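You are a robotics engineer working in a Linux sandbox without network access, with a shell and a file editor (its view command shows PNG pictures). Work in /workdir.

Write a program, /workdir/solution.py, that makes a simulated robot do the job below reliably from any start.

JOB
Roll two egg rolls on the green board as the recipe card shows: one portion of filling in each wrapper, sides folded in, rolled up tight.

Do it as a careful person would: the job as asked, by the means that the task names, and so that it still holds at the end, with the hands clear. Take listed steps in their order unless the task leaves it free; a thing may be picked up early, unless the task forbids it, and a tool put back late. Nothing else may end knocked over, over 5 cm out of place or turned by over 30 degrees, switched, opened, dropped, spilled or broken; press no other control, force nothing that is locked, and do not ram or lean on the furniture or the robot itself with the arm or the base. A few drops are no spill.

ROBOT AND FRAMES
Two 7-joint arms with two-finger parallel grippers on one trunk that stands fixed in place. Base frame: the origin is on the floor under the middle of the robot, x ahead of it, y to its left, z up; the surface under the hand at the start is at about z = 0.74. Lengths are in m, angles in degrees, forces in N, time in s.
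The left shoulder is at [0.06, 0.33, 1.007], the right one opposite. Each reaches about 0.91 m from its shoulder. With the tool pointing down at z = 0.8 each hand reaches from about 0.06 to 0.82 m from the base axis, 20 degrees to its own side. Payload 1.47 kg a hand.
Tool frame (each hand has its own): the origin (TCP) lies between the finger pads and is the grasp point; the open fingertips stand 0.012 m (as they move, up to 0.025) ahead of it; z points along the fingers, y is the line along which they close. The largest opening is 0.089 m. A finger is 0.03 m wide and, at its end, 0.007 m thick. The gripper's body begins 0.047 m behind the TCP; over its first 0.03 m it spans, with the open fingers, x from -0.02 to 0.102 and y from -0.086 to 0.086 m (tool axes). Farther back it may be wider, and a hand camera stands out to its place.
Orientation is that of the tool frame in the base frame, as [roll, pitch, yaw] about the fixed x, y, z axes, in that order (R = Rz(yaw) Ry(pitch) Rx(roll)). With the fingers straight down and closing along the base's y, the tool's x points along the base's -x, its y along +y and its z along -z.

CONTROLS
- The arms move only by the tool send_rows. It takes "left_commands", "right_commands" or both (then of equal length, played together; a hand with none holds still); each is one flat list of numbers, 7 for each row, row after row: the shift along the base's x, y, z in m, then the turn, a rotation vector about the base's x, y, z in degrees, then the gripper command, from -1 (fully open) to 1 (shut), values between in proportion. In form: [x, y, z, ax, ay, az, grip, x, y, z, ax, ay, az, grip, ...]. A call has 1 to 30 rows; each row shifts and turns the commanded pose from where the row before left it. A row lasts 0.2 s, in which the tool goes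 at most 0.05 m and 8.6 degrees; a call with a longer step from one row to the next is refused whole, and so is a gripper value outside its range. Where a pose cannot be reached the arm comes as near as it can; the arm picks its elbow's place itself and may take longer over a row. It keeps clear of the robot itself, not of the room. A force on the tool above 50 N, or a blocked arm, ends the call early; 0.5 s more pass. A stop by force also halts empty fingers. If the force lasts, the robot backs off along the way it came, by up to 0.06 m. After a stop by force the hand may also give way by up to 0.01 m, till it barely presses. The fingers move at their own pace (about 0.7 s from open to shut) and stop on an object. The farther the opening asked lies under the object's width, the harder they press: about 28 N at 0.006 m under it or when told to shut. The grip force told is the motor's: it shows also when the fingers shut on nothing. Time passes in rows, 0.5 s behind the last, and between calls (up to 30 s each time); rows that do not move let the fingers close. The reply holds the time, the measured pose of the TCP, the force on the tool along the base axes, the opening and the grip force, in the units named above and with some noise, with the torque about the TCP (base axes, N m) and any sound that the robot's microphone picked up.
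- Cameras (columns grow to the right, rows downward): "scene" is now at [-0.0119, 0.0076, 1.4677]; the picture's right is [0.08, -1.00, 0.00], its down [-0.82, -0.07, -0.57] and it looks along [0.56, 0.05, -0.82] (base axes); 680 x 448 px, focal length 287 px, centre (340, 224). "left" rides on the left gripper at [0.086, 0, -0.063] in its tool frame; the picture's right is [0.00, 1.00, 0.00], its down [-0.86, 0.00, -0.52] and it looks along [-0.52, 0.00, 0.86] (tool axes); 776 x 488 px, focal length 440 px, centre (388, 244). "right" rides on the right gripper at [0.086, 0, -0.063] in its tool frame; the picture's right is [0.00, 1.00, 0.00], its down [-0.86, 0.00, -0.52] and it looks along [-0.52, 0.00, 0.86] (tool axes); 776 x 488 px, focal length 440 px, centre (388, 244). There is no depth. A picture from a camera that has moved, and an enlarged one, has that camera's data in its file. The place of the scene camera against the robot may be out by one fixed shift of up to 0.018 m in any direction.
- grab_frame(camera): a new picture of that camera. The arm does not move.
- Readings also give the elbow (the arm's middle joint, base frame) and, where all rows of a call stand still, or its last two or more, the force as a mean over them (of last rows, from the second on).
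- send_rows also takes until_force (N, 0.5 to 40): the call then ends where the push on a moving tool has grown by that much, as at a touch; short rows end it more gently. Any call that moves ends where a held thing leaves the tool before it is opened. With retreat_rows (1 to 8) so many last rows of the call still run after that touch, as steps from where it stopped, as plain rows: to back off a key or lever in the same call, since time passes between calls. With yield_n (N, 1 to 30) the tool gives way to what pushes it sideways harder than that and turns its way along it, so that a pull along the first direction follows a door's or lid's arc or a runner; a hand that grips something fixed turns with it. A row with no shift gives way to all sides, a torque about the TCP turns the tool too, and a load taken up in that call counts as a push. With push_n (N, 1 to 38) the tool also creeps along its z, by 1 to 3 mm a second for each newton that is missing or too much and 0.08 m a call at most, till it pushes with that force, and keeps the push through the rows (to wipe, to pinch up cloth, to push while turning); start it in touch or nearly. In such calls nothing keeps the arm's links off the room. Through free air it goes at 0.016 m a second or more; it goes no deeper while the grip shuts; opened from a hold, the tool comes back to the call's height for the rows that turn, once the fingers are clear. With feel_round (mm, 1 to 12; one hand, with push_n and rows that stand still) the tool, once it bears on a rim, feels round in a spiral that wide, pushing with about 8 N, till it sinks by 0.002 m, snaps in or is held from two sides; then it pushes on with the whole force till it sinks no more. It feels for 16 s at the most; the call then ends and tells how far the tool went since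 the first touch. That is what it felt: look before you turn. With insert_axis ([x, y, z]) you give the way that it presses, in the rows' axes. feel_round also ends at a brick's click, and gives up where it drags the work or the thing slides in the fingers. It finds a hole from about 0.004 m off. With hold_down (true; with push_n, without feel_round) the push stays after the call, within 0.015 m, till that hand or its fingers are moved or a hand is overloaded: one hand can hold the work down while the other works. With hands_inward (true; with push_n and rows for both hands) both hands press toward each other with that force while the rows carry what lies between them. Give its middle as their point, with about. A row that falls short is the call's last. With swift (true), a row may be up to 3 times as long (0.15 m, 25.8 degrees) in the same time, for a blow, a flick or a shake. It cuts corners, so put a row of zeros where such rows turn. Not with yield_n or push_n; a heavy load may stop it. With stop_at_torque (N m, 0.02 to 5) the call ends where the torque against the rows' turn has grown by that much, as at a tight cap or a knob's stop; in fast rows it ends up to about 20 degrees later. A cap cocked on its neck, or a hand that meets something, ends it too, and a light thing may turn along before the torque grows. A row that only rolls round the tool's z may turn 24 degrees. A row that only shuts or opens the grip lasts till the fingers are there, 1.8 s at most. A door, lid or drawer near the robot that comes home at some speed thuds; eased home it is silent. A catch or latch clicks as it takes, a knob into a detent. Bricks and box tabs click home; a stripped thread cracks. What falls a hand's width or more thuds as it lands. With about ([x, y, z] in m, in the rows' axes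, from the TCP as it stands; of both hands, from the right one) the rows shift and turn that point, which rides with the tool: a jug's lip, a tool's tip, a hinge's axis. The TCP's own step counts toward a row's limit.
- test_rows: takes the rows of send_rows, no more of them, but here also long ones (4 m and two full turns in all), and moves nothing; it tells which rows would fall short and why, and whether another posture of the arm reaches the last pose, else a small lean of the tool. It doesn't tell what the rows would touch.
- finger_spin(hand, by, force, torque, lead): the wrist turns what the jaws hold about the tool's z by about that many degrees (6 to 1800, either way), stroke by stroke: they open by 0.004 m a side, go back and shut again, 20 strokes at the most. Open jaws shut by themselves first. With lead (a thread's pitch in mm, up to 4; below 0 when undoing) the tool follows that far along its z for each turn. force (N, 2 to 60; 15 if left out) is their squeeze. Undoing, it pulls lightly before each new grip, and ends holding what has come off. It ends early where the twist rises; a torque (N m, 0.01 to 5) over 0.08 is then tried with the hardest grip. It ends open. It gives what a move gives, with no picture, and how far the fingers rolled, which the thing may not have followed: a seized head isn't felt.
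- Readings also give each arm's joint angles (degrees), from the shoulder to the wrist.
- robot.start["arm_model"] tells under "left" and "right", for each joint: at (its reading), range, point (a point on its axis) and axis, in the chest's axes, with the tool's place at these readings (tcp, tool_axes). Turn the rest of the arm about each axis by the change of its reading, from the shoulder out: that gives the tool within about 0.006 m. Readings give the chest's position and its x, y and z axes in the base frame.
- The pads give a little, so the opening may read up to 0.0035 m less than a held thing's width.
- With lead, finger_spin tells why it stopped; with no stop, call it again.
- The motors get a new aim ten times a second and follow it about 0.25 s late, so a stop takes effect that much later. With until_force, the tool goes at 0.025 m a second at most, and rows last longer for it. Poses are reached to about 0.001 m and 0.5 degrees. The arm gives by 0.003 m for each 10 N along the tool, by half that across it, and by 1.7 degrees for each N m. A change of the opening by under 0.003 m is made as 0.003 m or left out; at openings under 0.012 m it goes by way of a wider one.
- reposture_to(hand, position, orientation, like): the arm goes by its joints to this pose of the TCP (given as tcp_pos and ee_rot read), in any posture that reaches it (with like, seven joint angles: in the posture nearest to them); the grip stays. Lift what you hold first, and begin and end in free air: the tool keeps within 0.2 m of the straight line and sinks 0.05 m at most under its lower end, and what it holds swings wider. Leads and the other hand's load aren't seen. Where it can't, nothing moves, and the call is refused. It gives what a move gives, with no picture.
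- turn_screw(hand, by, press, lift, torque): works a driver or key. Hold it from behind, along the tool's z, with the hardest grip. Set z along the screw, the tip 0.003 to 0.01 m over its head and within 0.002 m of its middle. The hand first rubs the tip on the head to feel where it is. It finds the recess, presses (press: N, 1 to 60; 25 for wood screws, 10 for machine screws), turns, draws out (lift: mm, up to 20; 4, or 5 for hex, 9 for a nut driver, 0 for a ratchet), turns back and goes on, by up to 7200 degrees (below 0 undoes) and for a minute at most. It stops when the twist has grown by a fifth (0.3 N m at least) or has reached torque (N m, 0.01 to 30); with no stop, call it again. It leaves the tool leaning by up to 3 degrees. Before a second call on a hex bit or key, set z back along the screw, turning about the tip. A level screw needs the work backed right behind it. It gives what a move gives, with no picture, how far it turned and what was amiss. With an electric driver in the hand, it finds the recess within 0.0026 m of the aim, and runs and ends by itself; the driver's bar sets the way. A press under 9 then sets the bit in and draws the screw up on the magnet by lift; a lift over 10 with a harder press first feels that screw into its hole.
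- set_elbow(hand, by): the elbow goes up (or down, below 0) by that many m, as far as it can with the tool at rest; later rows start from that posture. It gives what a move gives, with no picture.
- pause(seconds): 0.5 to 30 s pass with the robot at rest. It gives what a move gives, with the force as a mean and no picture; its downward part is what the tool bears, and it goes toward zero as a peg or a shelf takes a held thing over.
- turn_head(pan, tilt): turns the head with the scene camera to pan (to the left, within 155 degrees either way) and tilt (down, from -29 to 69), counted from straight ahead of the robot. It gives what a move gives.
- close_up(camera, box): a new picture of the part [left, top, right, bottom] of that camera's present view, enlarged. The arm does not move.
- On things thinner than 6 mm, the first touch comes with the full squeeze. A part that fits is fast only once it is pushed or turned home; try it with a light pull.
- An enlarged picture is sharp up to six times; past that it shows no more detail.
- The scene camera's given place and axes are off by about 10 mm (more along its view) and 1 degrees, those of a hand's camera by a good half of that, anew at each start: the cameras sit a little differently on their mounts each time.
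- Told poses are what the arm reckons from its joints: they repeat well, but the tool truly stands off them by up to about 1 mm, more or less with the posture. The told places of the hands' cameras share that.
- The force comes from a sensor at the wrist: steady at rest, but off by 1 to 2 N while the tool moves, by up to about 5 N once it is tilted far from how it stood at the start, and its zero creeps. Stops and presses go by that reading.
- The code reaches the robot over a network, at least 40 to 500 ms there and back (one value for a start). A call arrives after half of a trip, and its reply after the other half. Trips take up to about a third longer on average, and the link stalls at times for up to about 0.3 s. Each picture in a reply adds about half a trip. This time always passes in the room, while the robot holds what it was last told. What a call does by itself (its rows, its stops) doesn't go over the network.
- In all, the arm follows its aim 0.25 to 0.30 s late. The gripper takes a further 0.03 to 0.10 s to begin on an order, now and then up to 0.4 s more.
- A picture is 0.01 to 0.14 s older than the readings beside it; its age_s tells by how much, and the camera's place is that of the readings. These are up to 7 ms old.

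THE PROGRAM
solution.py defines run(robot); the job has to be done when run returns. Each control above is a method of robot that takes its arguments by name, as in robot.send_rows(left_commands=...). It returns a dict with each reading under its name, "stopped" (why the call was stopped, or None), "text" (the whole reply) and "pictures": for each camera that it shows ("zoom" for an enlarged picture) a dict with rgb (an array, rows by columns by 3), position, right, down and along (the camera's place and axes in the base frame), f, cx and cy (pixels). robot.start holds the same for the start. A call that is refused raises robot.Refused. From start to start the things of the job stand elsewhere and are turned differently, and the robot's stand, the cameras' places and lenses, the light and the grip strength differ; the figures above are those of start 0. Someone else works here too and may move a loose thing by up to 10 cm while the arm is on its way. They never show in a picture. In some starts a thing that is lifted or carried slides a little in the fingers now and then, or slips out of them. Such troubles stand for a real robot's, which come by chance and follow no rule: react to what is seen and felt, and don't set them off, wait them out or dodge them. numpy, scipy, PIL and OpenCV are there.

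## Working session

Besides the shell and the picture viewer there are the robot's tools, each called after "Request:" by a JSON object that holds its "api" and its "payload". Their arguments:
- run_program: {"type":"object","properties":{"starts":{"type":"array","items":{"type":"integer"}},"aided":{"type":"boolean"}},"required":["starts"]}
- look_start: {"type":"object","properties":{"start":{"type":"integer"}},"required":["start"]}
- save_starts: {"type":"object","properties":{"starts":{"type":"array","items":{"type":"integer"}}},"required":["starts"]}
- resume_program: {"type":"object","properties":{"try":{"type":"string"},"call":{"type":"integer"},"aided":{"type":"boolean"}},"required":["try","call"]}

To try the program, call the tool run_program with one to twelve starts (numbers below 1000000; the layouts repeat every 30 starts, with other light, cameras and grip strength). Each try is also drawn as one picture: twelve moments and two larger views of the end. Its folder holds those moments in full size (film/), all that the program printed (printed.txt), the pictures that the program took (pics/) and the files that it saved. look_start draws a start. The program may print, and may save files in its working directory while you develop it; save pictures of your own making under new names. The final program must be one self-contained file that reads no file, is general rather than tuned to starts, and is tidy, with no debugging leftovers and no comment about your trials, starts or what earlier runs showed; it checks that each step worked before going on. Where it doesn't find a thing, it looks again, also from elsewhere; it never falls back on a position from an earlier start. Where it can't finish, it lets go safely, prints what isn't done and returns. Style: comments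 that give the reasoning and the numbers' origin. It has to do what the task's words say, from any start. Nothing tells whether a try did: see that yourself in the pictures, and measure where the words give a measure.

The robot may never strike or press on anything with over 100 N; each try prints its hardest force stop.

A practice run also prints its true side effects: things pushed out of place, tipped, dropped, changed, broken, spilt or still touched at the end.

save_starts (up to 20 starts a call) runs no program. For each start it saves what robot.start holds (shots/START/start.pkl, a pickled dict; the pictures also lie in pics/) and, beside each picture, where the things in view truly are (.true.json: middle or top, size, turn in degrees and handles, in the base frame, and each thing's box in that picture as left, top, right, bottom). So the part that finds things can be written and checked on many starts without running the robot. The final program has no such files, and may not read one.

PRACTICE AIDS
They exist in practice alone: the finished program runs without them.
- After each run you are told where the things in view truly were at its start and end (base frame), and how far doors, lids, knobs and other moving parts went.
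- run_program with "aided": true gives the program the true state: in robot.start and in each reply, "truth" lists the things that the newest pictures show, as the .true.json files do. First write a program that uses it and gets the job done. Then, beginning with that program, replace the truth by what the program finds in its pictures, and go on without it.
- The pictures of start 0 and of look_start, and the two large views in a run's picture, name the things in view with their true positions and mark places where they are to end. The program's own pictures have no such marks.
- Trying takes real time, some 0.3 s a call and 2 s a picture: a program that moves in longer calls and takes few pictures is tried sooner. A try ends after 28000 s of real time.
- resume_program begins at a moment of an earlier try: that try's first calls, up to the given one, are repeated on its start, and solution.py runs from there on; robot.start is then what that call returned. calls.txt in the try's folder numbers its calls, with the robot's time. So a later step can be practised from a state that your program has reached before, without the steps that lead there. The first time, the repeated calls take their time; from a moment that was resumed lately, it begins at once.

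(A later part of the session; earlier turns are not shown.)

```bash
ls /workdir/runs/036_start0 /workdir/runs/036_start0/film; cat /workdir/runs/036_start0/printed.txt | head -30
```

```text
/workdir/runs/036_start0:
L01.jpg
L02.jpg
L03.jpg
L04.jpg
L05.jpg
R01.jpg
R02.jpg
R03.jpg
R04.jpg
R05.jpg
R06.jpg
R07.jpg
calls.txt
film
film.png
log.txt
pics
printed.txt
solution.py

/workdir/runs/036_start0/film:
00_0s.png
01_20s.png
02_49s.png
03_88s.png
04_113s.png
05_146s.png
06_181s.png
07_228s.png
08_285s.png
09_396s.png
10_491s.png
11_588s.png
```

View /workdir/runs/036_start0/film.png

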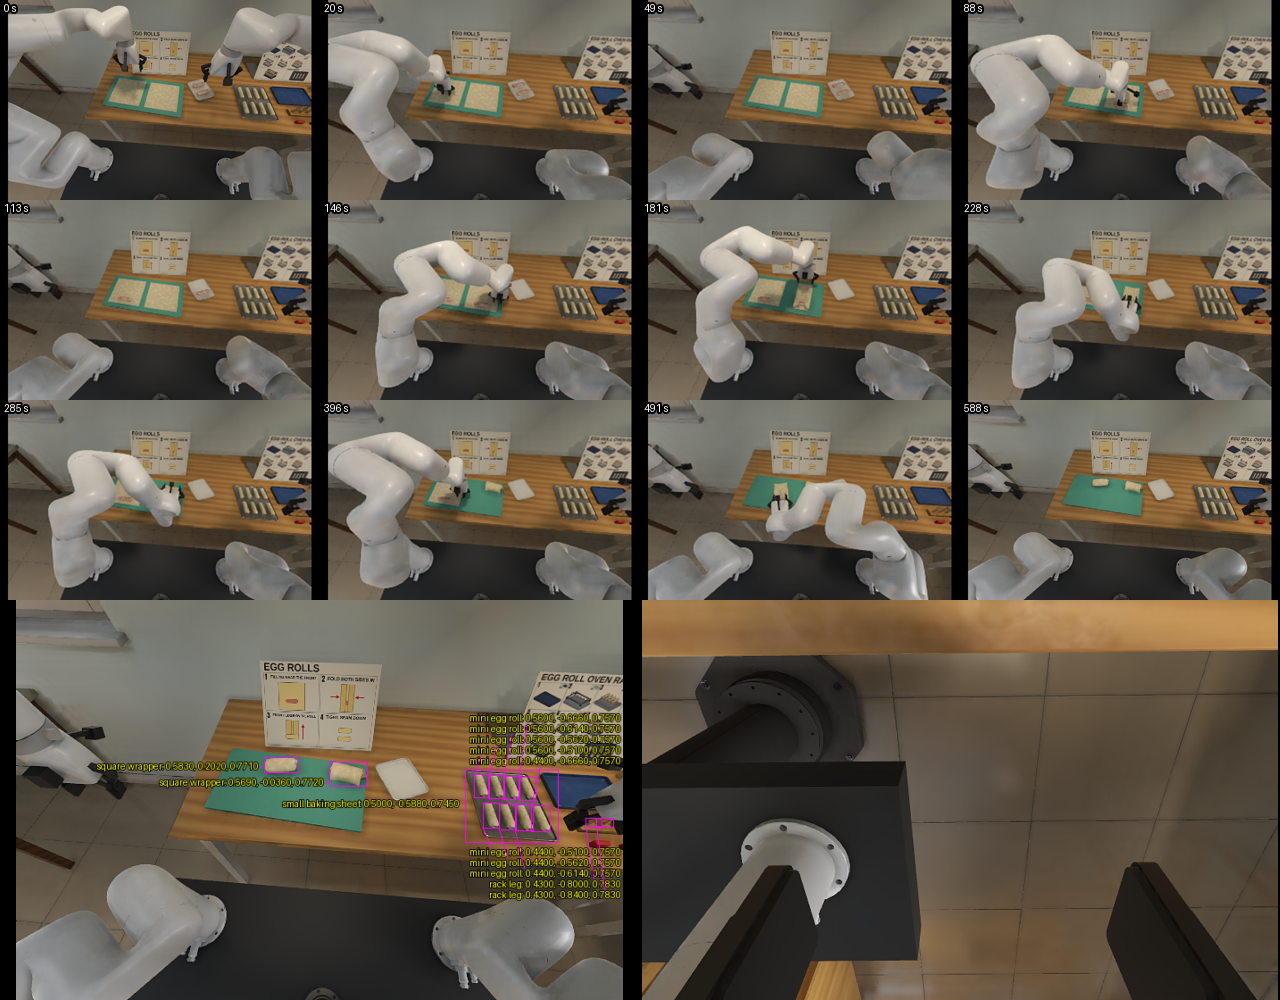

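```bash
cd /workdir/runs; cat > /workdir/dev2/ends.py <<'E'
import sys,glob,cv2,numpy as np
run=sys.argv[1]
ds=sorted(glob.glob('/workdir/runs/%s_*'%run),key=lambda x:int(x.split('start')[1]))
tiles=[]
for d in ds:
    for t in 'RL':
        fs=sorted(glob.glob(d+'/%s[0-9][0-9].jpg'%t))
        if not fs: im=np.zeros((200,320,3),np.uint8)
        else:
            im=cv2.imread(fs[-1]); im=im[120:345,208:568]; im=cv2.resize(im,(320,200))
        cv2.putText(im,d.split('start')[1]+t+(fs[-1][-6:-4] if fs else ''),(4,16),0,.55,(0,0,255),2)
        tiles.append(im)
while len(tiles)%4: tiles.append(np.zeros_like(tiles[0]))
cv2.imwrite('/tmp/m.png',np.vstack([np.hstack(tiles[i:i+4]) for i in range(0,len(tiles),4)]))
E
python3 /workdir/dev2/ends.py 036
```

```text
(no output)
```

View /tmp/m.png

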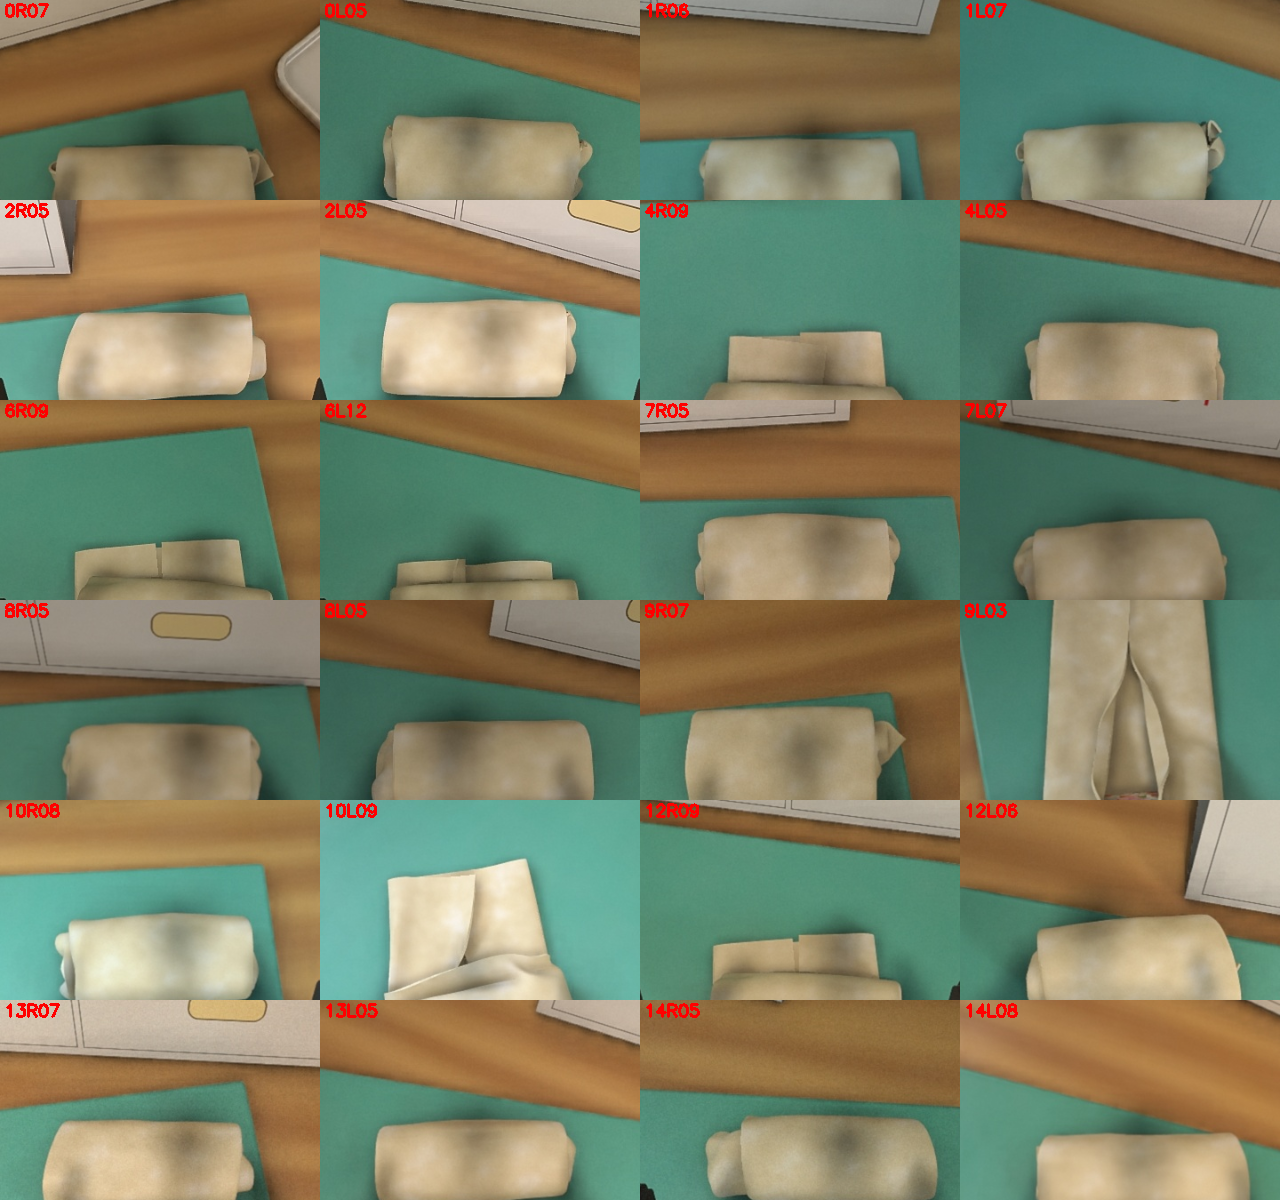

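```bash
cd /workdir/dev2; python3 an.py 036 | cut -c1-200
```

```text
start0 R nose 10 F 14 l1 -0.001 l2 -0.004 l3 -0.007 lane l -> R02 L211 W104 fc177 sk-1 t1
    c0 -1 mu 10 5 17 12 24 -15 1 30 21 |tilt 2 31 53 80 98 128 156 175 165 |c 63 Fmin 12 -> R03 L147 W135 fc121 sk-3 t164
    c0 1 mu -5 -5 22 16 15 -7 -13 0 29 39 |tilt 170 161 139 116 95 66 41 18 3 9 |c 76 Fmin 12 -> R04 L83 W134 fc58 sk0 t28
    c0 -1 mu -7 9 39 33 29 29 39 40 |tilt 22 5 12 11 11 12 13 12 |c 58 Fmin 11 ABORT -> R05 L74 W136 fc52 sk-2 t28
 lane l -> R06 L76 W136 fc53 sk-0 t29
    c0 2 mu 25 25 36 33 15 7 -9 0 17 |tilt 29 2 14 34 57 79 100 121 125 |c 67 Fmin 11 -> R07 L62 W132 fc-18 sk-4 t84

start0 L nose 6 F 10 l1 -0.004 l2 0 l3 -0.003 lane r -> L02 L209 W104 fc176 sk1 t1
    c0 -1 mu 18 -2 25 15 15 -10 45 52 |tilt 0 30 48 74 100 129 144 151 |c 52 Fmin 8 ABORT -> L03 L158 W124 fc121 sk-0 t179
    c0 0 mu 15 20 31 33 9 1 20 47 32 |tilt 175 148 134 106 81 54 26 5 13 |c 64 Fmin 9 -> L04 L102 W122 fc74 sk-2 t30
    c0 3 mu 26 5 -5 25 24 24 2 8 17 8 |tilt 28 2 30 49 73 95 119 145 170 175 |c 79 Fmin 8 -> L05 L56 W125 fc5 sk0 t161

start1 R nose 10 F 10 l1 -0.001 l2 0 l3 -0.007 lane l -> R02 L210 W102 fc178 sk1 t1
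    c0 1 mu 18 -2 27 24 15 10 7 3 2 |tilt 0 30 48 47 71 95 118 143 159 |c 56 Fmin 9 -> R03 L152 W121 fc128 sk-0 t151
    c0 -1 mu -12 -9 5 31 26 -4 1 -10 1 26 |tilt 157 175 149 130 108 85 62 37 14 2 |c 70 Fmin 8 -> R04 L87 W122 fc64 sk1 t28
    c0 -1 mu 12 9 44 43 |tilt 26 1 12 15 |c 29 Fmin 9 ABORT -> R05 L81 W124 fc60 sk-0 t38
    c0 -8 mu -21 1 27 33 24 5 18 6 -13 |tilt 32 7 11 25 37 57 76 97 111 |c 59 Fmin 8 -> R06 L52 W122 fc-4 sk-0 t99

start1 L nose 6 F 14 l1 -0.004 l2 -0.004 l3 -0.003 lane l -> L02 L210 W105 fc176 sk2 t1
    c0 1 mu 21 9 20 17 13 -6 36 50 |tilt 1 31 56 81 109 139 156 163 |c 57 Fmin 12 ABORT -> L03 L157 W124 fc128 sk4 t161
    c0 -1 mu -7 55 55 |tilt 173 179 173 |c 23 Fmin 12 ABORT -> L04 L156 W124 fc122 sk4 t178
    c0 -8 mu 16 22 30 24 8 24 47 16 4 |tilt 174 149 128 102 74 54 32 3 21 |c 58 Fmin 12 -> L05 L104 W125 fc74 sk6 t32
 lane l -> L06 L102 W125 fc73 sk7 t32
    c0 4 mu 15 12 -4 31 11 19 19 38 10 -1 |tilt 29 1 28 42 69 88 102 119 164 176 |c 84 Fmin 12 -> L07 L55 W128 fc5 sk-1 t162

start2 R nose 10 F 14 l1 -0.001 l2 -0.004 l3 -0.003 lane l -> R02 L211 W104 fc179 sk1 t1
    c0 -1 mu 16 5 21 5 3 -20 20 22 13 |tilt 1 32 52 75 103 136 164 175 157 |c 61 Fmin 10 -> R03 L150 W116 fc124 sk-0 t169
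    c0 1 mu 5 0 22 6 -5 -8 -33 25 38 29 |tilt 178 154 131 103 77 50 18 2 23 37 |c 75 Fmin 11 -> R04 L87 W125 fc59 sk-1 t1
    c0 2 mu 19 25 19 8 18 -5 -18 18 -2 3 |tilt 1 22 38 60 80 106 128 148 175 174 |c 74 Fmin 12 -> R05 L59 W125 fc-14 sk-6 t167

start2 L nose 6 F 10 l1 -0.004 l2 0 l3 -0.007 lane l -> L02 L212 W104 fc179 sk-0 t1
    c0 0 mu 21 2 25 23 25 -24 41 62 |tilt 0 30 53 78 103 136 154 170 |c 54 Fmin 6 ABORT -> L03 L156 W120 fc126 sk3 t174
    c0 -2 mu 7 13 9 11 6 -10 19 15 19 |tilt 173 146 120 94 69 42 18 9 23 |c 63 Fmin 8 -> L04 L88 W120 fc61 sk-1 t16
    c0 1 mu 28 33 9 12 -1 -2 -8 21 45 60 |tilt 14 37 65 88 114 144 169 173 168 168 |c 84 Fmin 7 -> L05 L66 W122 fc-13 sk4 t174
 lane l  !! Not done: the left roll: the left arm does not reach [0.694 0.254 0.789]

start4 R nose 6 F 14 l1 -0.004 l2 -0.004 l3 -0.007 lane l -> R02 L211 W106 fc178 sk3 t0
    c0 0 mu 25 16 17 15 13 13 51 48 |tilt 1 32 54 80 108 135 152 156 |c 64 Fmin 13 ABORT -> R03 L156 W122 fc127 sk1 t167
    c0 3 mu 0 26 45 56 |tilt 171 168 160 154 |c 37 Fmin 13 ABORT -> R04 L154 W123 fc121 sk-1 t175
 lane l -> R05 L153 W122 fc121 sk-0 t174
    c0 -3 mu -9 1 16 18 10 -12 7 10 15 38 |tilt 179 151 129 103 76 47 23 2 28 36 |c 72 Fmin 12 -> R06 L87 W124 fc58 sk-0 t3
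    c0 1 mu 19 4 28 38 40 |tilt 1 27 43 60 62 |c 38 Fmin 13 ABORT -> R07 L87 W123 fc57 sk-0 t23
    c0 5 mu 22 23 28 35 41 40 |tilt 25 0 23 38 40 41 |c 61 Fmin 13 ABORT -> R08 L84 W124 fc57 sk-1 t45
 lane l -> R09 L84 W124 fc55 sk-2 t45

start4 L nose 10 F 10 l1 -0.001 l2 0 l3 -0.003 lane l -> L02 L193 W104 fc175 sk-2 t1
    c0 0 mu 10 0 20 15 12 -24 39 21 34 |tilt 0 31 55 81 106 149 172 161 146 |c 62 Fmin 5 -> L03 L158 W122 fc124 sk1 t169
    c0 5 mu 4 14 1 7 11 4 -4 16 38 17 |tilt 167 141 115 91 66 39 8 16 34 53 |c 80 Fmin 8 -> L04 L88 W129 fc60 sk-1 t22
    c0 1 mu 7 25 10 10 7 -11 -26 26 23 33 |tilt 23 45 71 90 114 141 167 177 161 153 |c 79 Fmin 6 -> L05 L61 W120 fc-16 sk1 t171
  !! Not done: the right roll: stroke limit

start6 R nose 6 F 10 l1 -0.001 l2 -0.004 l3 -0.007 lane l -> R02 L210 W103 fc179 sk-1 t1
    c0 1 mu 17 1 20 27 19 -19 51 42 |tilt 0 30 55 80 104 135 149 157 |c 59 Fmin 7 ABORT -> R03 L155 W119 fc130 sk1 t159
    c0 2 mu 0 19 25 6 19 9 -12 32 36 22 |tilt 163 169 148 118 93 68 39 20 2 23 |c 80 Fmin 8 -> R04 L86 W120 fc62 sk-2 t9
    c0 1 mu 10 15 37 37 43 |tilt 8 19 35 47 52 |c 38 Fmin 9 ABORT -> R05 L82 W122 fc58 sk-3 t27
 lane l -> R06 L82 W122 fc58 sk-3 t27
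    c0 5 mu 22 25 39 41 |tilt 27 2 11 11 |c 35 Fmin 10 ABORT -> R07 L79 W122 fc54 sk-2 t29
    c0 0 mu 13 5 42 43 |tilt 27 2 9 10 |c 30 Fmin 9 ABORT -> R08 L76 W122 fc52 sk-1 t32
 lane l -> R09 L77 W122 fc52 sk-1 t32

start6 L nose 10 F 14 l1 -0.004 l2 0 l3 -0.003 lane r -> L02 L212 W104 fc178 sk-0 t1
 lane r -> L03 L211 W104 fc178 sk-1 t1
    c0 0 mu 24 8 22 13 7 -12 15 53 29 |tilt 0 31 53 78 107 146 169 178 157 |c 61 Fmin 11 -> L04 L153 W120 fc123 sk4 t175
 lane r -> L05 L153 W120 fc124 sk2 t176
    c0 2 mu 3 6 0 12 9 -13 -11 30 24 32 |tilt 171 144 118 96 71 42 16 3 26 36 |c 72 Fmin 12 -> L06 L91 W120 fc60 sk2 t2
 lane l -> L07 L88 W120 fc61 sk1 t3
    c0 0 mu 7 10 31 37 38 |tilt 1 26 41 48 54 |c 28 Fmin 13 ABORT -> L08 L87 W120 fc60 sk2 t27
    c0 4 mu 14 9 21 25 39 40 |tilt 26 2 25 34 39 40 |c 53 Fmin 12 ABORT -> L09 L85 W122 fc58 sk1 t51
 lane l -> L10 L85 W121 fc58 sk-0 t51
    c0 6 mu 12 0 14 35 39 34 41 40 |tilt 49 18 6 13 17 17 17 16 |c 74 Fmin 13 ABORT -> L11 L67 W126 fc41 sk1 t25
 lane l -> L12 L67 W125 fc42 sk0 t22
  !! Not done: the right roll: stroke limit
Not done: the left roll: stroke limit

start7 R nose 6 F 10 l1 -0.004 l2 0 l3 -0.003 lane l -> R02 L210 W104 fc175 sk2 t1
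    c0 -1 mu 20 -1 27 19 22 -12 58 62 |tilt 0 29 48 76 102 138 150 154 |c 55 Fmin 7 ABORT -> R03 L158 W127 fc127 sk2 t159
    c0 3 mu -5 37 25 18 27 3 -2 11 11 12 |tilt 162 173 153 127 102 72 46 23 5 24 |c 83 Fmin 8 -> R04 L88 W125 fc58 sk-1 t3
    c0 0 mu 17 9 22 30 10 -6 -32 26 23 42 |tilt 4 30 50 72 99 124 149 167 174 172 |c 84 Fmin 7 -> R05 L65 W120 fc-12 sk-1 t167
 lane l
start7 L nose 10 F 14 l1 -0.001 l2 -0.004 l3 -0.007 lane r -> L02 L210 W103 fc177 sk1 t1
    c0 2 mu 18 8 28 24 47 57 |tilt 1 32 50 37 50 53 |c 32 Fmin 13 ABORT -> L03 L207 W107 fc173 sk-0 t1
    c0 5 mu 27 9 19 23 -9 -12 -6 60 54 |tilt 1 26 48 71 101 127 153 164 162 |c 71 Fmin 12 -> L04 L151 W122 fc123 sk5 t157
 lane r -> L05 L150 W122 fc123 sk5 t157
    c0 5 mu 1 23 27 10 21 -8 -22 2 30 27 |tilt 165 167 140 118 97 68 37 12 10 28 |c 77 Fmin 11 -> L06 L83 W135 fc57 sk4 t8
    c0 4 mu 17 20 36 18 18 -11 -13 -18 32 35 |tilt 4 25 37 62 83 110 134 164 176 177 |c 76 Fmin 12 -> L07 L59 W129 fc-10 sk-1 t159
  !! Not done: the right roll: the right arm does not reach [ 0.616 -0.043  0.788]

start8 R nose 6 F 10 l1 -0.001 l2 0 l3 -0.003 lane l -> R02 L210 W104 fc175 sk-0 t1
    c0 0 mu 12 -3 27 12 16 -19 52 55 |tilt 1 30 47 75 102 131 146 153 |c 57 Fmin 8 ABORT -> R03 L157 W122 fc123 sk-1 t158
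    c0 4 mu -1 30 21 6 25 4 -10 32 27 13 |tilt 161 172 150 125 102 73 45 24 4 27 |c 83 Fmin 8 -> R04 L86 W122 fc55 sk1 t6
    c0 3 mu 26 21 11 16 15 -14 -31 35 29 32 |tilt 5 33 54 79 103 131 157 174 165 157 |c 79 Fmin 7 -> R05 L62 W118 fc-16 sk-1 t173
 lane l
start8 L nose 10 F 14 l1 -0.004 l2 -0.004 l3 -0.007 lane r -> L02 L211 W104 fc177 sk1 t1
    c0 -1 mu 6 1 25 20 31 51 18 6 -22 |tilt 0 31 52 45 57 68 97 118 142 |c 57 Fmin 11 -> L03 L158 W128 fc130 sk3 t144
    c0 1 mu 0 -10 1 14 23 -3 -12 6 13 12 |tilt 150 177 151 129 106 77 53 26 1 20 |c 75 Fmin 13 -> L04 L90 W129 fc62 sk1 t8
    c0 1 mu 9 1 26 31 20 -5 -31 0 11 31 |tilt 4 23 44 54 74 100 125 150 172 176 |c 80 Fmin 11 -> L05 L56 W128 fc-9 sk-3 t167
  !! Not done: the right roll: the right arm does not reach [ 0.639 -0.033  0.789]

start9 R nose 10 F 10 l1 -0.004 l2 -0.004 l3 -0.007 lane r -> R02 L211 W104 fc177 sk-1 t0
    c0 0 mu 20 0 30 27 28 29 25 -2 -5 |tilt 0 30 48 44 61 75 96 115 135 |c 53 Fmin 8 -> R03 L153 W122 fc126 sk1 t138
    c0 10 mu 38 |tilt 154 |c 10 Fmin 1 ABORT -> R04 L156 W125 fc117 sk-0 t162
    c0 -8 mu -11 8 15 2 7 10 12 0 15 |tilt 166 168 141 117 92 67 37 8 6 |c 59 Fmin 8 -> R05 L90 W132 fc53 sk1 t3
    c0 11 mu 15 |tilt 12 |c 11 Fmin 9 ABORT -> R06 L93 W132 fc55 sk3 t14
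    c0 3 mu 41 28 18 11 16 13 -1 -12 8 24 |tilt 24 7 33 56 80 103 129 156 177 166 |c 79 Fmin 7 -> R07 L70 W132 fc-11 sk-1 t177
 lane l
start9 L nose 6 F 14 l1 -0.001 l2 0 l3 -0.003 lane l -> L02 L210 W103 fc178 sk1 t1
 lane l -> L03 L210 W103 fc178 sk0 t1
    c0 -1 mu 10 1 23 34 |tilt 0 31 53 76 |c 24 Fmin 13  !! Not done: the right roll: the left arm does not reach [0.588 0.011 0.789]
Not done: the left roll: the left arm met something: stopped in row 8 (left hand): the arm was blocked (forearm on something outside); the commanded pose is now the measured one

start10 R nose 10 F 10 l1 -0.004 l2 0 l3 -0.003 lane l -> R02 L212 W105 fc172 sk2 t1
    c0 -1 mu 7 -3 29 21 39 59 |tilt 0 28 45 42 51 53 |c 28 Fmin 7 ABORT -> R03 L211 W109 fc168 sk2 t0
    c0 2 mu 15 42 43 |tilt 1 2 2 |c 34 Fmin 9 ABORT -> R04 L212 W108 fc168 sk3 t0
 lane l -> R05 L202 W108 fc168 sk3 t0
    c0 -4 mu 5 13 15 14 0 -11 20 15 20 |tilt 1 26 45 69 95 121 147 173 171 |c 57 Fmin 7 -> R06 L153 W124 fc118 sk2 t149
    c0 2 mu 0 -12 6 39 20 0 -5 1 3 3 |tilt 151 180 155 139 114 90 69 44 19 1 |c 73 Fmin 8 -> R07 L83 W124 fc55 sk3 t25
    c0 -3 mu 0 2 27 31 27 5 8 2 -3 |tilt 23 4 21 39 58 75 95 123 149 |c 71 Fmin 7 -> R08 L59 W122 fc-17 sk-1 t134

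start10 L nose 6 F 14 l1 -0.001 l2 -0.004 l3 -0.007 lane r -> L02 L209 W104 fc174 sk-0 t1
    c0 -2 mu 14 11 17 15 14 -18 41 56 |tilt 2 32 54 79 105 137 149 159 |c 55 Fmin 11 ABORT -> L03 L150 W114 fc123 sk3 t151
    c0 -3 mu -6 38 27 42 38 |tilt 157 179 163 141 124 |c 32 Fmin 13 ABORT -> L04 L146 W112 fc117 sk3 t146
    c0 1 mu 6 44 31 24 43 38 |tilt 149 171 169 151 145 129 |c 51 Fmin 13 ABORT -> L05 L144 W112 fc113 sk2 t128
 lane r -> L06 L144 W113 fc114 sk1 t128
    c0 4 mu 17 3 21 38 43 |tilt 130 162 173 158 157 |c 44 Fmin 12 ABORT -> L07 L134 W116 fc102 sk5 t142
    c0 7 mu 9 52 57 |tilt 145 165 175 |c 30 Fmin 11 ABORT -> L08 L131 W115 fc95 sk12 t152
 lane r -> L09 L130 W116 fc95 sk11 t152
  !! Not done: the left roll: stroke limit

start12 R nose 6 F 10 l1 -0.004 l2 0 l3 -0.007 lane l -> R02 L211 W103 fc179 sk0 t1
    c0 1 mu 14 0 21 18 13 -19 33 54 56 |tilt 1 30 52 79 105 131 153 156 158 |c 62 Fmin 8 -> R03 L154 W116 fc129 sk-2 t150
    c0 0 mu -13 45 21 25 20 9 10 -7 6 29 |tilt 154 175 154 129 104 79 63 36 12 3 |c 73 Fmin 9 -> R04 L87 W120 fc62 sk-0 t20
    c0 0 mu 19 21 42 42 |tilt 21 4 16 17 |c 32 Fmin 10 ABORT -> R05 L83 W120 fc58 sk-1 t23
 lane l -> R06 L82 W121 fc58 sk-1 t24
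    c0 -7 mu -3 24 39 41 |tilt 20 2 9 8 |c 24 Fmin 9 ABORT -> R07 L80 W122 fc56 sk0 t29
    c0 -14 mu -8 9 34 42 41 |tilt 27 2 7 8 8 |c 31 Fmin 8 ABORT -> R08 L77 W122 fc54 sk1 t33
 lane l -> R09 L77 W122 fc54 sk-0 t33

start12 L nose 10 F 14 l1 -0.001 l2 -0.004 l3 -0.003 lane r -> L02 L210 W104 fc179 sk1 t1
    c0 1 mu 14 3 24 15 26 -3 0 30 20 |tilt 0 31 52 49 65 99 123 150 169 |c 63 Fmin 0 -> L03 L153 W118 fc124 sk7 t147
    c0 6 mu 6 12 14 17 24 11 10 -3 8 29 |tilt 152 177 152 129 108 89 65 36 8 4 |c 76 Fmin 12 -> L04 L82 W124 fc55 sk3 t5
    c0 4 mu 11 -1 27 38 40 |tilt 4 26 38 44 51 |c 33 Fmin 13 ABORT -> L05 L78 W124 fc51 sk3 t18
    c0 7 mu 30 23 26 34 17 9 -24 -17 8 |tilt 19 12 30 44 66 89 119 146 153 |c 70 Fmin 10 -> L06 L60 W128 fc-18 sk4 t142
  !! Not done: the right roll: stroke limit

start13 R nose 6 F 10 l1 -0.004 l2 0 l3 -0.003 lane l -> R02 L211 W104 fc178 sk0 t0
    c0 -2 mu 16 -4 21 10 3 -6 41 51 |tilt 0 29 50 77 102 129 143 159 |c 53 Fmin 9 ABORT -> R03 L156 W120 fc126 sk1 t165
    c0 5 mu -5 56 30 0 12 9 -2 32 27 36 |tilt 171 170 140 112 89 62 36 14 14 30 |c 80 Fmin 9 -> R04 L86 W124 fc60 sk-1 t2
    c0 0 mu 8 3 34 38 42 |tilt 1 28 41 45 46 |c 42 Fmin 9 ABORT -> R05 L86 W124 fc61 sk-3 t16
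 lane l -> R06 L86 W124 fc61 sk-2 t17
    c0 4 mu 11 16 28 36 38 2 -17 -5 18 32 |tilt 15 10 34 50 67 92 115 138 156 164 |c 81 Fmin 7 -> R07 L59 W126 fc-13 sk0 t151

start13 L nose 10 F 14 l1 -0.001 l2 -0.004 l3 -0.007 lane r -> L02 L212 W104 fc177 sk-1 t1
    c0 1 mu 17 1 27 21 9 5 8 17 -10 |tilt 1 25 46 46 78 103 128 150 173 |c 58 Fmin 12 -> L03 L150 W118 fc125 sk3 t153
    c0 1 mu -2 0 11 20 12 -20 -22 4 20 33 |tilt 160 171 145 127 100 71 46 22 1 16 |c 72 Fmin 12 -> L04 L87 W119 fc63 sk-2 t22
    c0 0 mu 15 18 25 33 17 12 -4 -7 -4 19 |tilt 20 6 24 40 63 84 106 127 154 162 |c 77 Fmin 12 -> L05 L55 W122 fc-10 sk-3 t150

start14 R nose 10 F 14 l1 -0.004 l2 -0.004 l3 -0.007 lane l -> R02 L212 W105 fc178 sk2 t1
    c0 0 mu 18 -3 20 9 -3 6 26 31 27 |tilt 1 26 44 68 93 130 156 177 167 |c 58 Fmin 13 -> R03 L154 W130 fc125 sk-3 t177
    c0 -2 mu 5 2 8 8 0 -11 -14 7 22 28 |tilt 176 148 123 98 73 46 18 8 31 46 |c 71 Fmin 12 -> R04 L88 W136 fc59 sk-1 t16
    c0 0 mu 31 22 3 26 22 0 -16 15 9 21 |tilt 12 39 66 80 95 125 151 170 165 155 |c 75 Fmin 10 -> R05 L58 W141 fc-9 sk2 t169

start14 L nose 6 F 10 l1 -0.001 l2 0 l3 -0.003 lane r -> L02 L212 W104 fc179 sk0 t1
    c0 -1 mu 14 0 25 15 22 -25 41 57 |tilt 1 30 48 75 99 131 143 157 |c 53 Fmin 7 ABORT -> L03 L155 W116 fc130 sk0 t156
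    c0 -3 mu 2 26 34 27 30 43 26 -5 -17 10 |tilt 159 176 150 128 108 115 91 65 41 25 |c 68 Fmin 8 -> L04 L96 W120 fc70 sk1 t57
    c0 -2 mu -8 -15 0 36 37 40 |tilt 53 27 4 6 7 7 |c 53 Fmin 9 ABORT -> L05 L82 W123 fc58 sk0 t35
 lane r -> L06 L82 W124 fc59 sk-1 t36
    c0 3 mu -8 3 45 37 |tilt 32 6 5 6 |c 33 Fmin 9 ABORT -> L07 L78 W124 fc53 sk-1 t36
    c0 -5 mu -16 21 31 29 20 8 27 14 10 |tilt 32 10 7 25 44 63 79 91 102 |c 63 Fmin 7 -> L08 L54 W120 fc-5 sk-2 t89
```

```bash
cd /workdir; ls dev | tr '\n' ' '; echo; ls runs | sed 's/_.*//' | uniq -c | tr '\n' ' '; echo; for r in $(ls runs | sed 's/_.*//' | uniq); do d=$(ls -d runs/${r}_* | head -1); echo $r $(grep -h -o -i -E "(gap|FRONT_GAP|front)[a-z_]* ?= ?[^#]{0,50}" $d/solution.py | head -3 | tr '\n' '|'); done; cat dev2/x_k.py | head -40
```

```text
e1.py e10.py e11.py e12.py e13.py e14.py e15.py e16.py e17.py e18.py e19.py e2.py e20.py e21.py e22.py e3.py e4.py e5.py e6.py e7.py e8.py e9.py kin.py lib.py mk.sh mont.py steps.py trk.sh 
      1 002       1 003       1 004       3 005       1 006       6 007       4 008       1 009       1 010       6 012       8 013       6 014       8 015       9 016       9 017       1 018       1 019       1 020       1 021       9 022       9 023       9 024       1 025       1 026       1 027       1 028       3 029       3 030       3 031      12 032       1 033       1 034       2 035      12 036 
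002
003
004
005
006
007
008
009
010
012
013
014
015
016
017 gap=0.006,r=0.018,a0=0,a1=60,ztop=0.036,limit=1,parts=|
018 gap=0.006,r=0.018,a0=0,a1=60,ztop=0.036,limit=1,parts=|
019 gap=0.006,r=0.018,a0=0,a1=60,ztop=0.036,limit=1,parts=|
020 gap=0.006,r=0.018,a0=0,a1=60,ztop=0.036,limit=1,parts=|
021 gap=0.006,r=0.018,a0=0,a1=60,ztop=0.036,limit=1,parts=|
022 gap=0.006,r=0.018,a0=0,a1=60,ztop=0.036,limit=1,parts=|
023 gap=0.006,r=0.018,a0=0,a1=60,ztop=0.036,limit=1,parts=|
024 gap=0.006,r=0.018,a0=0,a1=60,ztop=0.036,limit=1,parts=|
025 gap=0.006,r=0.018,a0=0,a1=60,ztop=0.036,limit=1,parts=|
026 gap=0.006,r=0.018,a0=0,a1=60,ztop=0.036,limit=1,parts=|
027 gap=0.006,r=0.018,a0=0,a1=60,ztop=0.036,limit=1,parts=|
028 gap=0.006,r=0.018,a0=0,a1=60,ztop=0.036,limit=1,parts=|
029 FRONT_GAP = 0.035|
030 FRONT_GAP = 0.035|
031 FRONT_GAP = 0.035|
032 FRONT_GAP = 0.035|gap=[.032, .036], n1=[(12, 12), (28, 10)], f1=[7, 10],|
033
034 FRONT_GAP = 0.035|
035 FRONT_GAP = 0.034|
036 FRONT_GAP = 0.034|
D=[20,20,5,110,0,55,30]; F=[15,50,50,135,-135,100,148]
def run(robot):
    c=Cook(robot)
    def show(tag,h): print(tag,h.reading.get('time'),r3(h.read('joint angles'),0),'E',r3(h.read('elbow'),2),r3(h.pos))
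    def rep(tag,h,p,ang,like):
        try:
            h.reading=robot.reposture_to(hand=h.side,position=list(p),orientation=Rotation.from_matrix(attitude(ang)).as_euler('xyz',degrees=True).tolist(),like=like)
            h.angles=np.array(ang,float); h.parked=False; show(tag,h); print('    ',h.reading['text'][:150].replace('\n',' '))
        except robot.Refused as e: print(tag,'refused',e)
    for h in c.hands: h.park(); show('park',h)
    h=c.hands[1]
    h.move(np.array([.36,0,.95]),(0,0,0)); show('porch',h)
    rep('direct',h,[.36,0,.95],(0,-72,0),F)
    h.move(np.array([.36,0,.95]),(0,-72,0)); show('flat',h)
    rep('null',h,[.36,0,.95],(0,-72,0),F)
    for x,y,z,p in ((.28,0,.84,-80),(.4,0,.84,-80),(.4,0,.92,-50),(.45,.1,.84,-80),(.7,.1,.86,-80),(.6,.1,.92,-50),(.45,-.07,.84,-80),(.3,.15,.84,-80),(.36,0,.95,-72),(.36,0,.95,0)):
        try: h.move(np.array([x,y,z]),(0,p,0)); show('at %s'%p,h)
        except GiveUp as e: print(e); show('fail',h)
    rep('out',h,[.36,0,.95],(0,0,0),[-10,30,60,130,-30,70,60])
    h.move(np.array([.36,0,.95]),(0,-72,0)); show('flat',h)
    h.move(np.array([.36,0,.95]),(0,0,0)); show('down',h)
    h.park(); show('park',h)
    h.move(np.array([.36,0,.95]),(0,0,0)); show('porch',h)
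    h.move(np.array([.36,0,.95]),(0,-72,0)); show('flat',h)
```

```bash
cd /workdir/dev; for f in e1[0-9].py e2*.py; do echo "== $f: $(grep -h -o -E "(pick_place|place|fill)[a-z_]*\([^)]*\)|dict\([^)]*\)" $f | head -4 | tr '\n' ' ' | cut -c1-300)"; done; grep -n "def " steps.py | cut -c1-200
```

```text
== e10.py: 
== e11.py: 
== e12.py: 
== e13.py: 
== e14.py: filling(b,ctr) 
== e15.py: 
== e16.py: 
== e17.py: 
== e18.py: filling(b,ctr) filling(b,ctr) 
== e19.py: filling(b,ctr) 
== e2.py: 
== e20.py: 
== e21.py: 
== e22.py: 
1:def pinch(b,h,edge,n,R0,din,tilt=2,push=4,dout=0.012,view=None):
16:def side(b,h,ctr,u,v,yaw,s,tag,din=0.022,ua=-0.01,vend=0.02,lean=25):
30:def crease(b,h,ctr,u,v,yaw,us,w=0.07,F=5):
37:def front(b,h,ctr,u,v,yaw,uf,din=0.022,lean=30,endu=0.028,endz=0.016,top=0.045,tilt=5,release=True):
55:def stroke(b,h,ctr,u,v,yaw,ur,d=0.088,F=3,w=0.035,back=0.023,mid=None):
65:def tuck(b,h,ctr,u,v,yaw,ur,w0=0.075,w1=0.040,lean=30):
85:def prep(b,uf,ua=0.035,creases=(0.085,0.06),vend=0.02):
99:def where(b,ctr,u,ur):
102:def stroke2(b,h,ctr,u,v,yaw,ur,name,d=0.088,F=3,w=0.06,back=0.015,parts=3):
113:def foot_pose(ctr,u,v,yaw,sg,a,vv,z,psi,rho,w):
117:def foot(b,h,sg,w): return b.pos(h)+b.R(h)@np.array([0,sg*(w/2+0.0035),tip_ahead(w)])
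118:def walk(b,h,ctr,u,v,yaw,ur,F=5,w=0.06,half=0.013,rho0=15,strides=6,uend=0.2):
149:def meanF(b,h,tag,s=1.5):
151:def carry(b,h,ctr,u,v,yaw,uf,din=0.022,lean=10,endu=0.07,endz=0.016,top=0.04,tilt=4.5):
165:def letgo(b,h,u):
167:def stroke3(b,h,ctr,u,v,yaw,ur,name,F=5,w=0.055,r=0.02,a0=-15,a1=50,ztop=0.036,limit=1):
187:def clamp(b,h,ctr,u,v,yaw,ur,name,w0=0.06,w1=0.040,l0=0,l1=45,far=0.026,zc=0.021,ztip=0.010,push=0):
189:    def pose(a,z,lean,w,off=0):
204:        def npose(t,lean,w):
222:def squeeze(b,h,ctr,u,v,yaw,ur,name,w0=0.058,w1=0.034,far=0.026,ztip=0.010):
230:def plank(b,h,ctr,u,v,yaw,ur,name,F=8,lam=12,psi=45,gap=0.006,r=0.018,a0=0,a1=60,ztop=0.036,limit=1,parts=4):
235:    def add(adv,a,s): pts.append(np.r_[np.array([adv+r*np.sin(a),r*(np.cos(a)-1)])+(s-L/2)*t,adv])
252:def far_edge(b,ctr,u):
255:def frame0(k=7,i=0):
257:def rail(b,h,ctr,u,v,yaw,ur,name,F=6,lam=-68,w=0.055,r=0.018,a0=5,a1=50,L=0.043,parts=5,ztop=0.036):
261:    def add(a,s):
279:def topview(pic,ctr,u,v,z,ur=(-0.14,0.16),vr=(-0.1,0.1),res=0.001):
284:def packet(b,h,ctr,u,v,name,r=0.019):
286:    def mask(z):
302:def railR(v,yaw,lam): return Rv(v,lam)@Rz(yaw+180)@DOWN
303:def to_rail(b,h,ctr,u,v,yaw,ur,lam):
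306:def rail2(b,h,ctr,u,v,yaw,ur,name,F=6,lam=-72,w=0.055,r=0.019,d0=0.002,adv=0.06,parts=3,ztop=0.042):
316:def roll_up(b,h,ctr,u,v,yaw,ur,names='ghijk',first=None,lam=-72,w=0.055,F=6,amax=0.062):
329:def glide_path(ctr,u,v,yaw,ur,s0,adv,w,phi=18,zc=0.036,zc1=0.040,r=0.018,nose=0.012,ds=0.0018):
332:    def pose(a,s,lam,ph,z):
345:def glide(b,h,ctr,u,v,yaw,ur,name,s0,adv,F=6,w=0.055,parts=3,**kw):
359:def place_filling(b,f,tp,yaw,h='right'):
372:def overhead(b,h,ctr,u,v,yaw,ur,name):
```

```bash
cd /workdir/runs; grep -v '^   \.' 036_start0/log.txt | sed -n 1,80p | cut -c1-170
```

```text
calibrated #11 miss 0.0005 z 0.7526 err [-0.0003, 0.0009] mount [-0.0013, 0.0013, -0.0012, 0.0055, 0.0, 0.0004]
calibrated #18 miss 0.0006 z 0.7526 err [0.0002, 0.0009] mount [-0.0003, 0.0049, 0.0044, -0.0022, 0.0027, 0.0006]
sheet #21 miss 0.0005 z 0.7526 err [-0.0003, 0.0015]
filling #24 err [-0.0015, 0.0021] yawerr -1.7 tilt 0
grip #29 w 0.0268 g 0.9
filling #35 err [0.0003, 0.0005] yawerr -0.1 tilt 0
grip #39 w 0.026 g 1.6
sheet #44 miss 0.0006 z 0.7526 err [-0.0003, 0.0019]
placed #44 err [-0.0018, 0.0014] yawerr -1.8 tilt 0 off [-0.0001, -0.0009] skew 1.8
== R
sheet #46 miss 0.0002 z 0.7526 err [-0.0005, 0.0014]
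filling #49 err [-0.0001, 0.0014] yawerr -2.7 tilt 1
grip #53 w 0.026 g 1.3
sheet #59 miss 0.0008 z 0.7526 err [-0.0002, 0.0009]
placed #59 err [-0.0014, 0.0017] yawerr -1.0 tilt 0 off [0.0025, -0.001] skew 0.0
edge #59 side=-1 edge=[-0.107 -0.107 -0.107 -0.107 -0.107 -0.107 -0.107 -0.107]
pinch #64 w 0.0029 g 25.4
edge #69 side=-1 edge=[-0.053 -0.054 -0.054 -0.054 -0.054 -0.054 -0.053 -0.053]
edge #69 side=1 edge=[0.106 0.106 0.106 0.106 0.105 0.105 0.105 0.105]
pinch #74 w 0.0029 g 27.6
edge #79 side=1 edge=[0.051 0.051 0.051 0.051 0.051 0.051 0.051 0.05 ]
packet #79 R01 at [-0.103, -0.13] yaw -4.6 L 0.210 W 0.104 tail -0.001 pink [0.021, 0.044] n726 | core [0.031, 0.002] skew -1 tilt 0 | far [0.206, -0.0] top 0.053 open 0.
PARAMS {'nose': 10, 'F': 14, 'l1': -0.001, 'l2': -0.004, 'l3': -0.007}
lane #89 left near [-0.135, -0.175] turn -2 strain 0.000
packet #99 R02 at [-0.13, -0.173] yaw -7.9 L 0.211 W 0.104 tail -0.000 pink [0.021, 0.046] n904 | core [0.033, 0.002] skew -1 tilt 1 | far [0.21, 0.0] top 0.056 open 0.51
STROKE flip 0.035 bias 0.000
free #101 left q [71.0, 19.0, 1.0, 147.0, -113.0, 75.0, 166.0] E [0.11, 0.19, 1.27]
stroke #105 tcp -0.016 z 0.0246 F -1.6 1.8 15.4 contact -0.005 (0.011) side 0.008 | core -0.001 z 0.012 tilt 2 skew -1 far 0.176
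stroke #107 tcp 0.002 z 0.0241 F -0.7 0.8 14.0 contact 0.009 (0.008) side 0.008 | core 0.007 z 0.012 tilt 31 skew -0 far 0.177
stroke #109 tcp 0.017 z 0.0252 F -2.4 0.8 13.4 contact 0.014 (-0.003) side 0.011 | core 0.015 z 0.014 tilt 53 skew -1 far 0.177
stroke #111 tcp 0.035 z 0.0259 F -2.0 1.3 15.9 contact 0.027 (-0.008) side 0.021 | core 0.025 z 0.016 tilt 80 skew -0 far 0.178
stroke #113 tcp 0.050 z 0.0262 F -3.5 1.1 14.5 contact 0.029 (-0.021) side 0.022 | core 0.030 z 0.018 tilt 98 skew -1 far 0.178
stroke #115 tcp 0.070 z 0.0260 F 1.9 -0.4 12.0 contact 0.047 (-0.023) side 0.016 | core 0.040 z 0.019 tilt 128 skew -2 far 0.178
stroke #117 tcp 0.086 z 0.0200 F -0.2 -0.6 14.3 contact 0.026 (-0.060) side 0.014 | core 0.048 z 0.017 tilt 156 skew -2 far 0.176
stroke #119 tcp 0.100 z 0.0185 F -4.2 -0.1 14.0 contact 0.024 (-0.076) side 0.009 | core 0.056 z 0.016 tilt 175 skew -2 far 0.177
stroke #121 tcp 0.112 z 0.0200 F -3.2 -0.0 14.6 contact 0.059 (-0.053) side -0.012 | core 0.063 z 0.015 tilt 165 skew -2 far 0.178
packet #125 R03 at [-0.063, -0.182] yaw -3.6 L 0.147 W 0.135 tail -0.000 | core [0.026, 0.005] skew -3 tilt 164 | far [0.147, -0.002] top 0.046 open 0.37
STROKE on 0.076 bias 0.000
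free #127 left q [65.0, 24.0, -0.0, 138.0, -114.0, 72.0, 163.0] E [0.13, 0.18, 1.25]
stroke #131 tcp -0.018 z 0.0288 F 0.7 0.9 13.1 contact -0.006 (0.012) side 0.011 | core 0.001 z 0.016 tilt 170 skew -4 far 0.120
stroke #133 tcp -0.000 z 0.0279 F 0.7 -1.2 12.9 contact 0.011 (0.011) side 0.021 | core 0.009 z 0.015 tilt 161 skew -3 far 0.120
stroke #135 tcp 0.015 z 0.0268 F -3.6 -0.4 15.9 contact 0.014 (-0.001) side 0.018 | core 0.017 z 0.016 tilt 139 skew -3 far 0.120
stroke #137 tcp 0.033 z 0.0282 F -2.5 0.3 14.9 contact 0.019 (-0.015) side 0.020 | core 0.025 z 0.016 tilt 116 skew -2 far 0.120
stroke #139 tcp 0.051 z 0.0300 F -2.4 0.2 15.7 contact 0.030 (-0.021) side 0.011 | core 0.032 z 0.018 tilt 95 skew -2 far 0.121
stroke #141 tcp 0.070 z 0.0295 F 1.0 -1.0 13.3 contact 0.047 (-0.023) side 0.011 | core 0.041 z 0.020 tilt 66 skew -4 far 0.120
stroke #143 tcp 0.088 z 0.0258 F 1.7 -2.1 12.5 contact 0.053 (-0.035) side 0.007 | core 0.051 z 0.018 tilt 41 skew -2 far 0.120
stroke #145 tcp 0.104 z 0.0233 F 0.1 -3.0 13.6 contact 0.058 (-0.047) side 0.006 | core 0.060 z 0.016 tilt 18 skew -1 far 0.120
stroke #147 tcp 0.120 z 0.0230 F -4.5 -1.6 15.3 contact 0.065 (-0.055) side 0.009 | core 0.067 z 0.016 tilt 3 skew -2 far 0.120
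stroke #149 tcp 0.132 z 0.0234 F -5.3 -0.2 13.4 contact 0.075 (-0.057) side 0.010 | core 0.076 z 0.016 tilt 9 skew -4 far 0.126
packet #153 R04 at [0.01, -0.18] yaw -7.2 L 0.083 W 0.134 tail 0.002 | core [0.022, 0.006] skew 0 tilt 28 | far [0.08, 0.002] top 0.039 open 0.21
STROKE on 0.070 bias 0.000
free #155 left q [57.0, 27.0, -3.0, 132.0, -128.0, 65.0, 164.0] E [0.16, 0.18, 1.24]
stroke #159 tcp -0.020 z 0.0324 F 0.9 0.9 12.2 contact -0.005 (0.015) side 0.023 | core -0.001 z 0.016 tilt 22 skew 0 far 0.055
stroke #161 tcp -0.004 z 0.0307 F -1.3 2.0 14.3 contact 0.009 (0.013) side 0.029 | core 0.007 z 0.016 tilt 5 skew 1 far 0.054
stroke #163 tcp 0.010 z 0.0305 F -5.5 2.0 14.0 contact 0.010 (0.000) side 0.028 | core 0.013 z 0.017 tilt 12 skew 0 far 0.058
stroke #165 tcp 0.029 z 0.0295 F -4.8 3.2 14.4 contact 0.024 (-0.004) side 0.029 | core 0.022 z 0.017 tilt 11 skew -9 far 0.068
stroke #167 tcp 0.046 z 0.0283 F -4.0 3.6 13.4 contact 0.038 (-0.008) side 0.025 | core 0.028 z 0.017 tilt 11 skew -19 far 0.071
stroke #170 tcp 0.061 z 0.0271 F -3.3 0.9 11.3 contact 0.044 (-0.016) side 0.022 | core 0.034 z 0.018 tilt 12 skew -25 far 0.073
stroke #172 tcp 0.076 z 0.0261 F -5.4 0.9 13.6 contact 0.047 (-0.030) side 0.012 | core 0.042 z 0.018 tilt 13 skew -23 far 0.080
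stroke #174 tcp 0.093 z 0.0257 F -5.4 0.6 13.5 contact 0.062 (-0.032) side 0.011 | core 0.058 z 0.017 tilt 12 skew -23 far 0.096
abort #174 done=56 sliding=2
packet #178 R05 at [0.067, -0.177] yaw -35.4 L 0.074 W 0.136 tail -0.009 | core [0.022, 0.004] skew -2 tilt 28 | far [0.074, -0.001] top 0.040 open 0.2
lane #178 left near [0.007, -0.177] turn -10 strain 0.000
packet #191 R06 at [0.009, -0.178] yaw -16.6 L 0.076 W 0.136 tail 0.001 | core [0.022, 0.006] skew -0 tilt 29 | far [0.075, 0.002] top 0.041 open 0.2
STROKE on 0.063 bias -0.004
free #193 left q [58.0, 24.0, -7.0, 136.0, -141.0, 62.0, 170.0] E [0.15, 0.19, 1.25]
stroke #197 tcp -0.022 z 0.0288 F -3.4 1.1 13.2 contact -0.013 (0.009) side 0.019 | core 0.002 z 0.016 tilt 29 skew -1 far 0.054
stroke #199 tcp -0.005 z 0.0309 F -4.0 0.1 15.4 contact 0.005 (0.010) side 0.027 | core 0.011 z 0.016 tilt 2 skew -0 far 0.053
stroke #201 tcp 0.012 z 0.0321 F -5.5 0.8 15.2 contact 0.012 (0.000) side 0.027 | core 0.018 z 0.018 tilt 14 skew -0 far 0.054
stroke #203 tcp 0.029 z 0.0334 F -5.3 1.9 15.6 contact 0.018 (-0.011) side 0.022 | core 0.026 z 0.020 tilt 34 skew 1 far 0.056
stroke #205 tcp 0.048 z 0.0351 F -2.2 0.9 14.5 contact 0.034 (-0.014) side 0.013 | core 0.037 z 0.021 tilt 57 skew -0 far 0.056
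stroke #207 tcp 0.066 z 0.0345 F -1.0 0.0 13.7 contact 0.045 (-0.021) side 0.010 | core 0.047 z 0.021 tilt 79 skew -1 far 0.056
stroke #209 tcp 0.085 z 0.0326 F 1.1 -0.6 11.5 contact 0.060 (-0.025) side 0.008 | core 0.057 z 0.021 tilt 100 skew -1 far 0.056
stroke #211 tcp 0.102 z 0.0252 F -0.0 -0.6 12.8 contact 0.067 (-0.034) side 0.017 | core 0.066 z 0.017 tilt 121 skew -1 far 0.050
stroke #213 tcp 0.105 z 0.0252 F -2.7 -0.4 15.1 contact 0.063 (-0.042) side 0.020 | core 0.067 z 0.017 tilt 125 skew -1 far 0.042
packet #217 R07 at [0.052, -0.19] yaw -11.8 L 0.062 W 0.132 tail 0.005 | core [0.033, 0.006] skew -4 tilt 84 | far [0.015, 0.011] top 0.041 open 0.16
== L
sheet #221 miss 0.0008 z 0.7526 err [0.0001, 0.0014]
placed #221 err [-0.0012, 0.0019] yawerr -1.8 tilt 0 off [-0.0003, -0.0019] skew 1.7
edge #221 side=-1 edge=[-0.107 -0.107 -0.107 -0.107 -0.107 -0.107 -0.107 -0.107]
```

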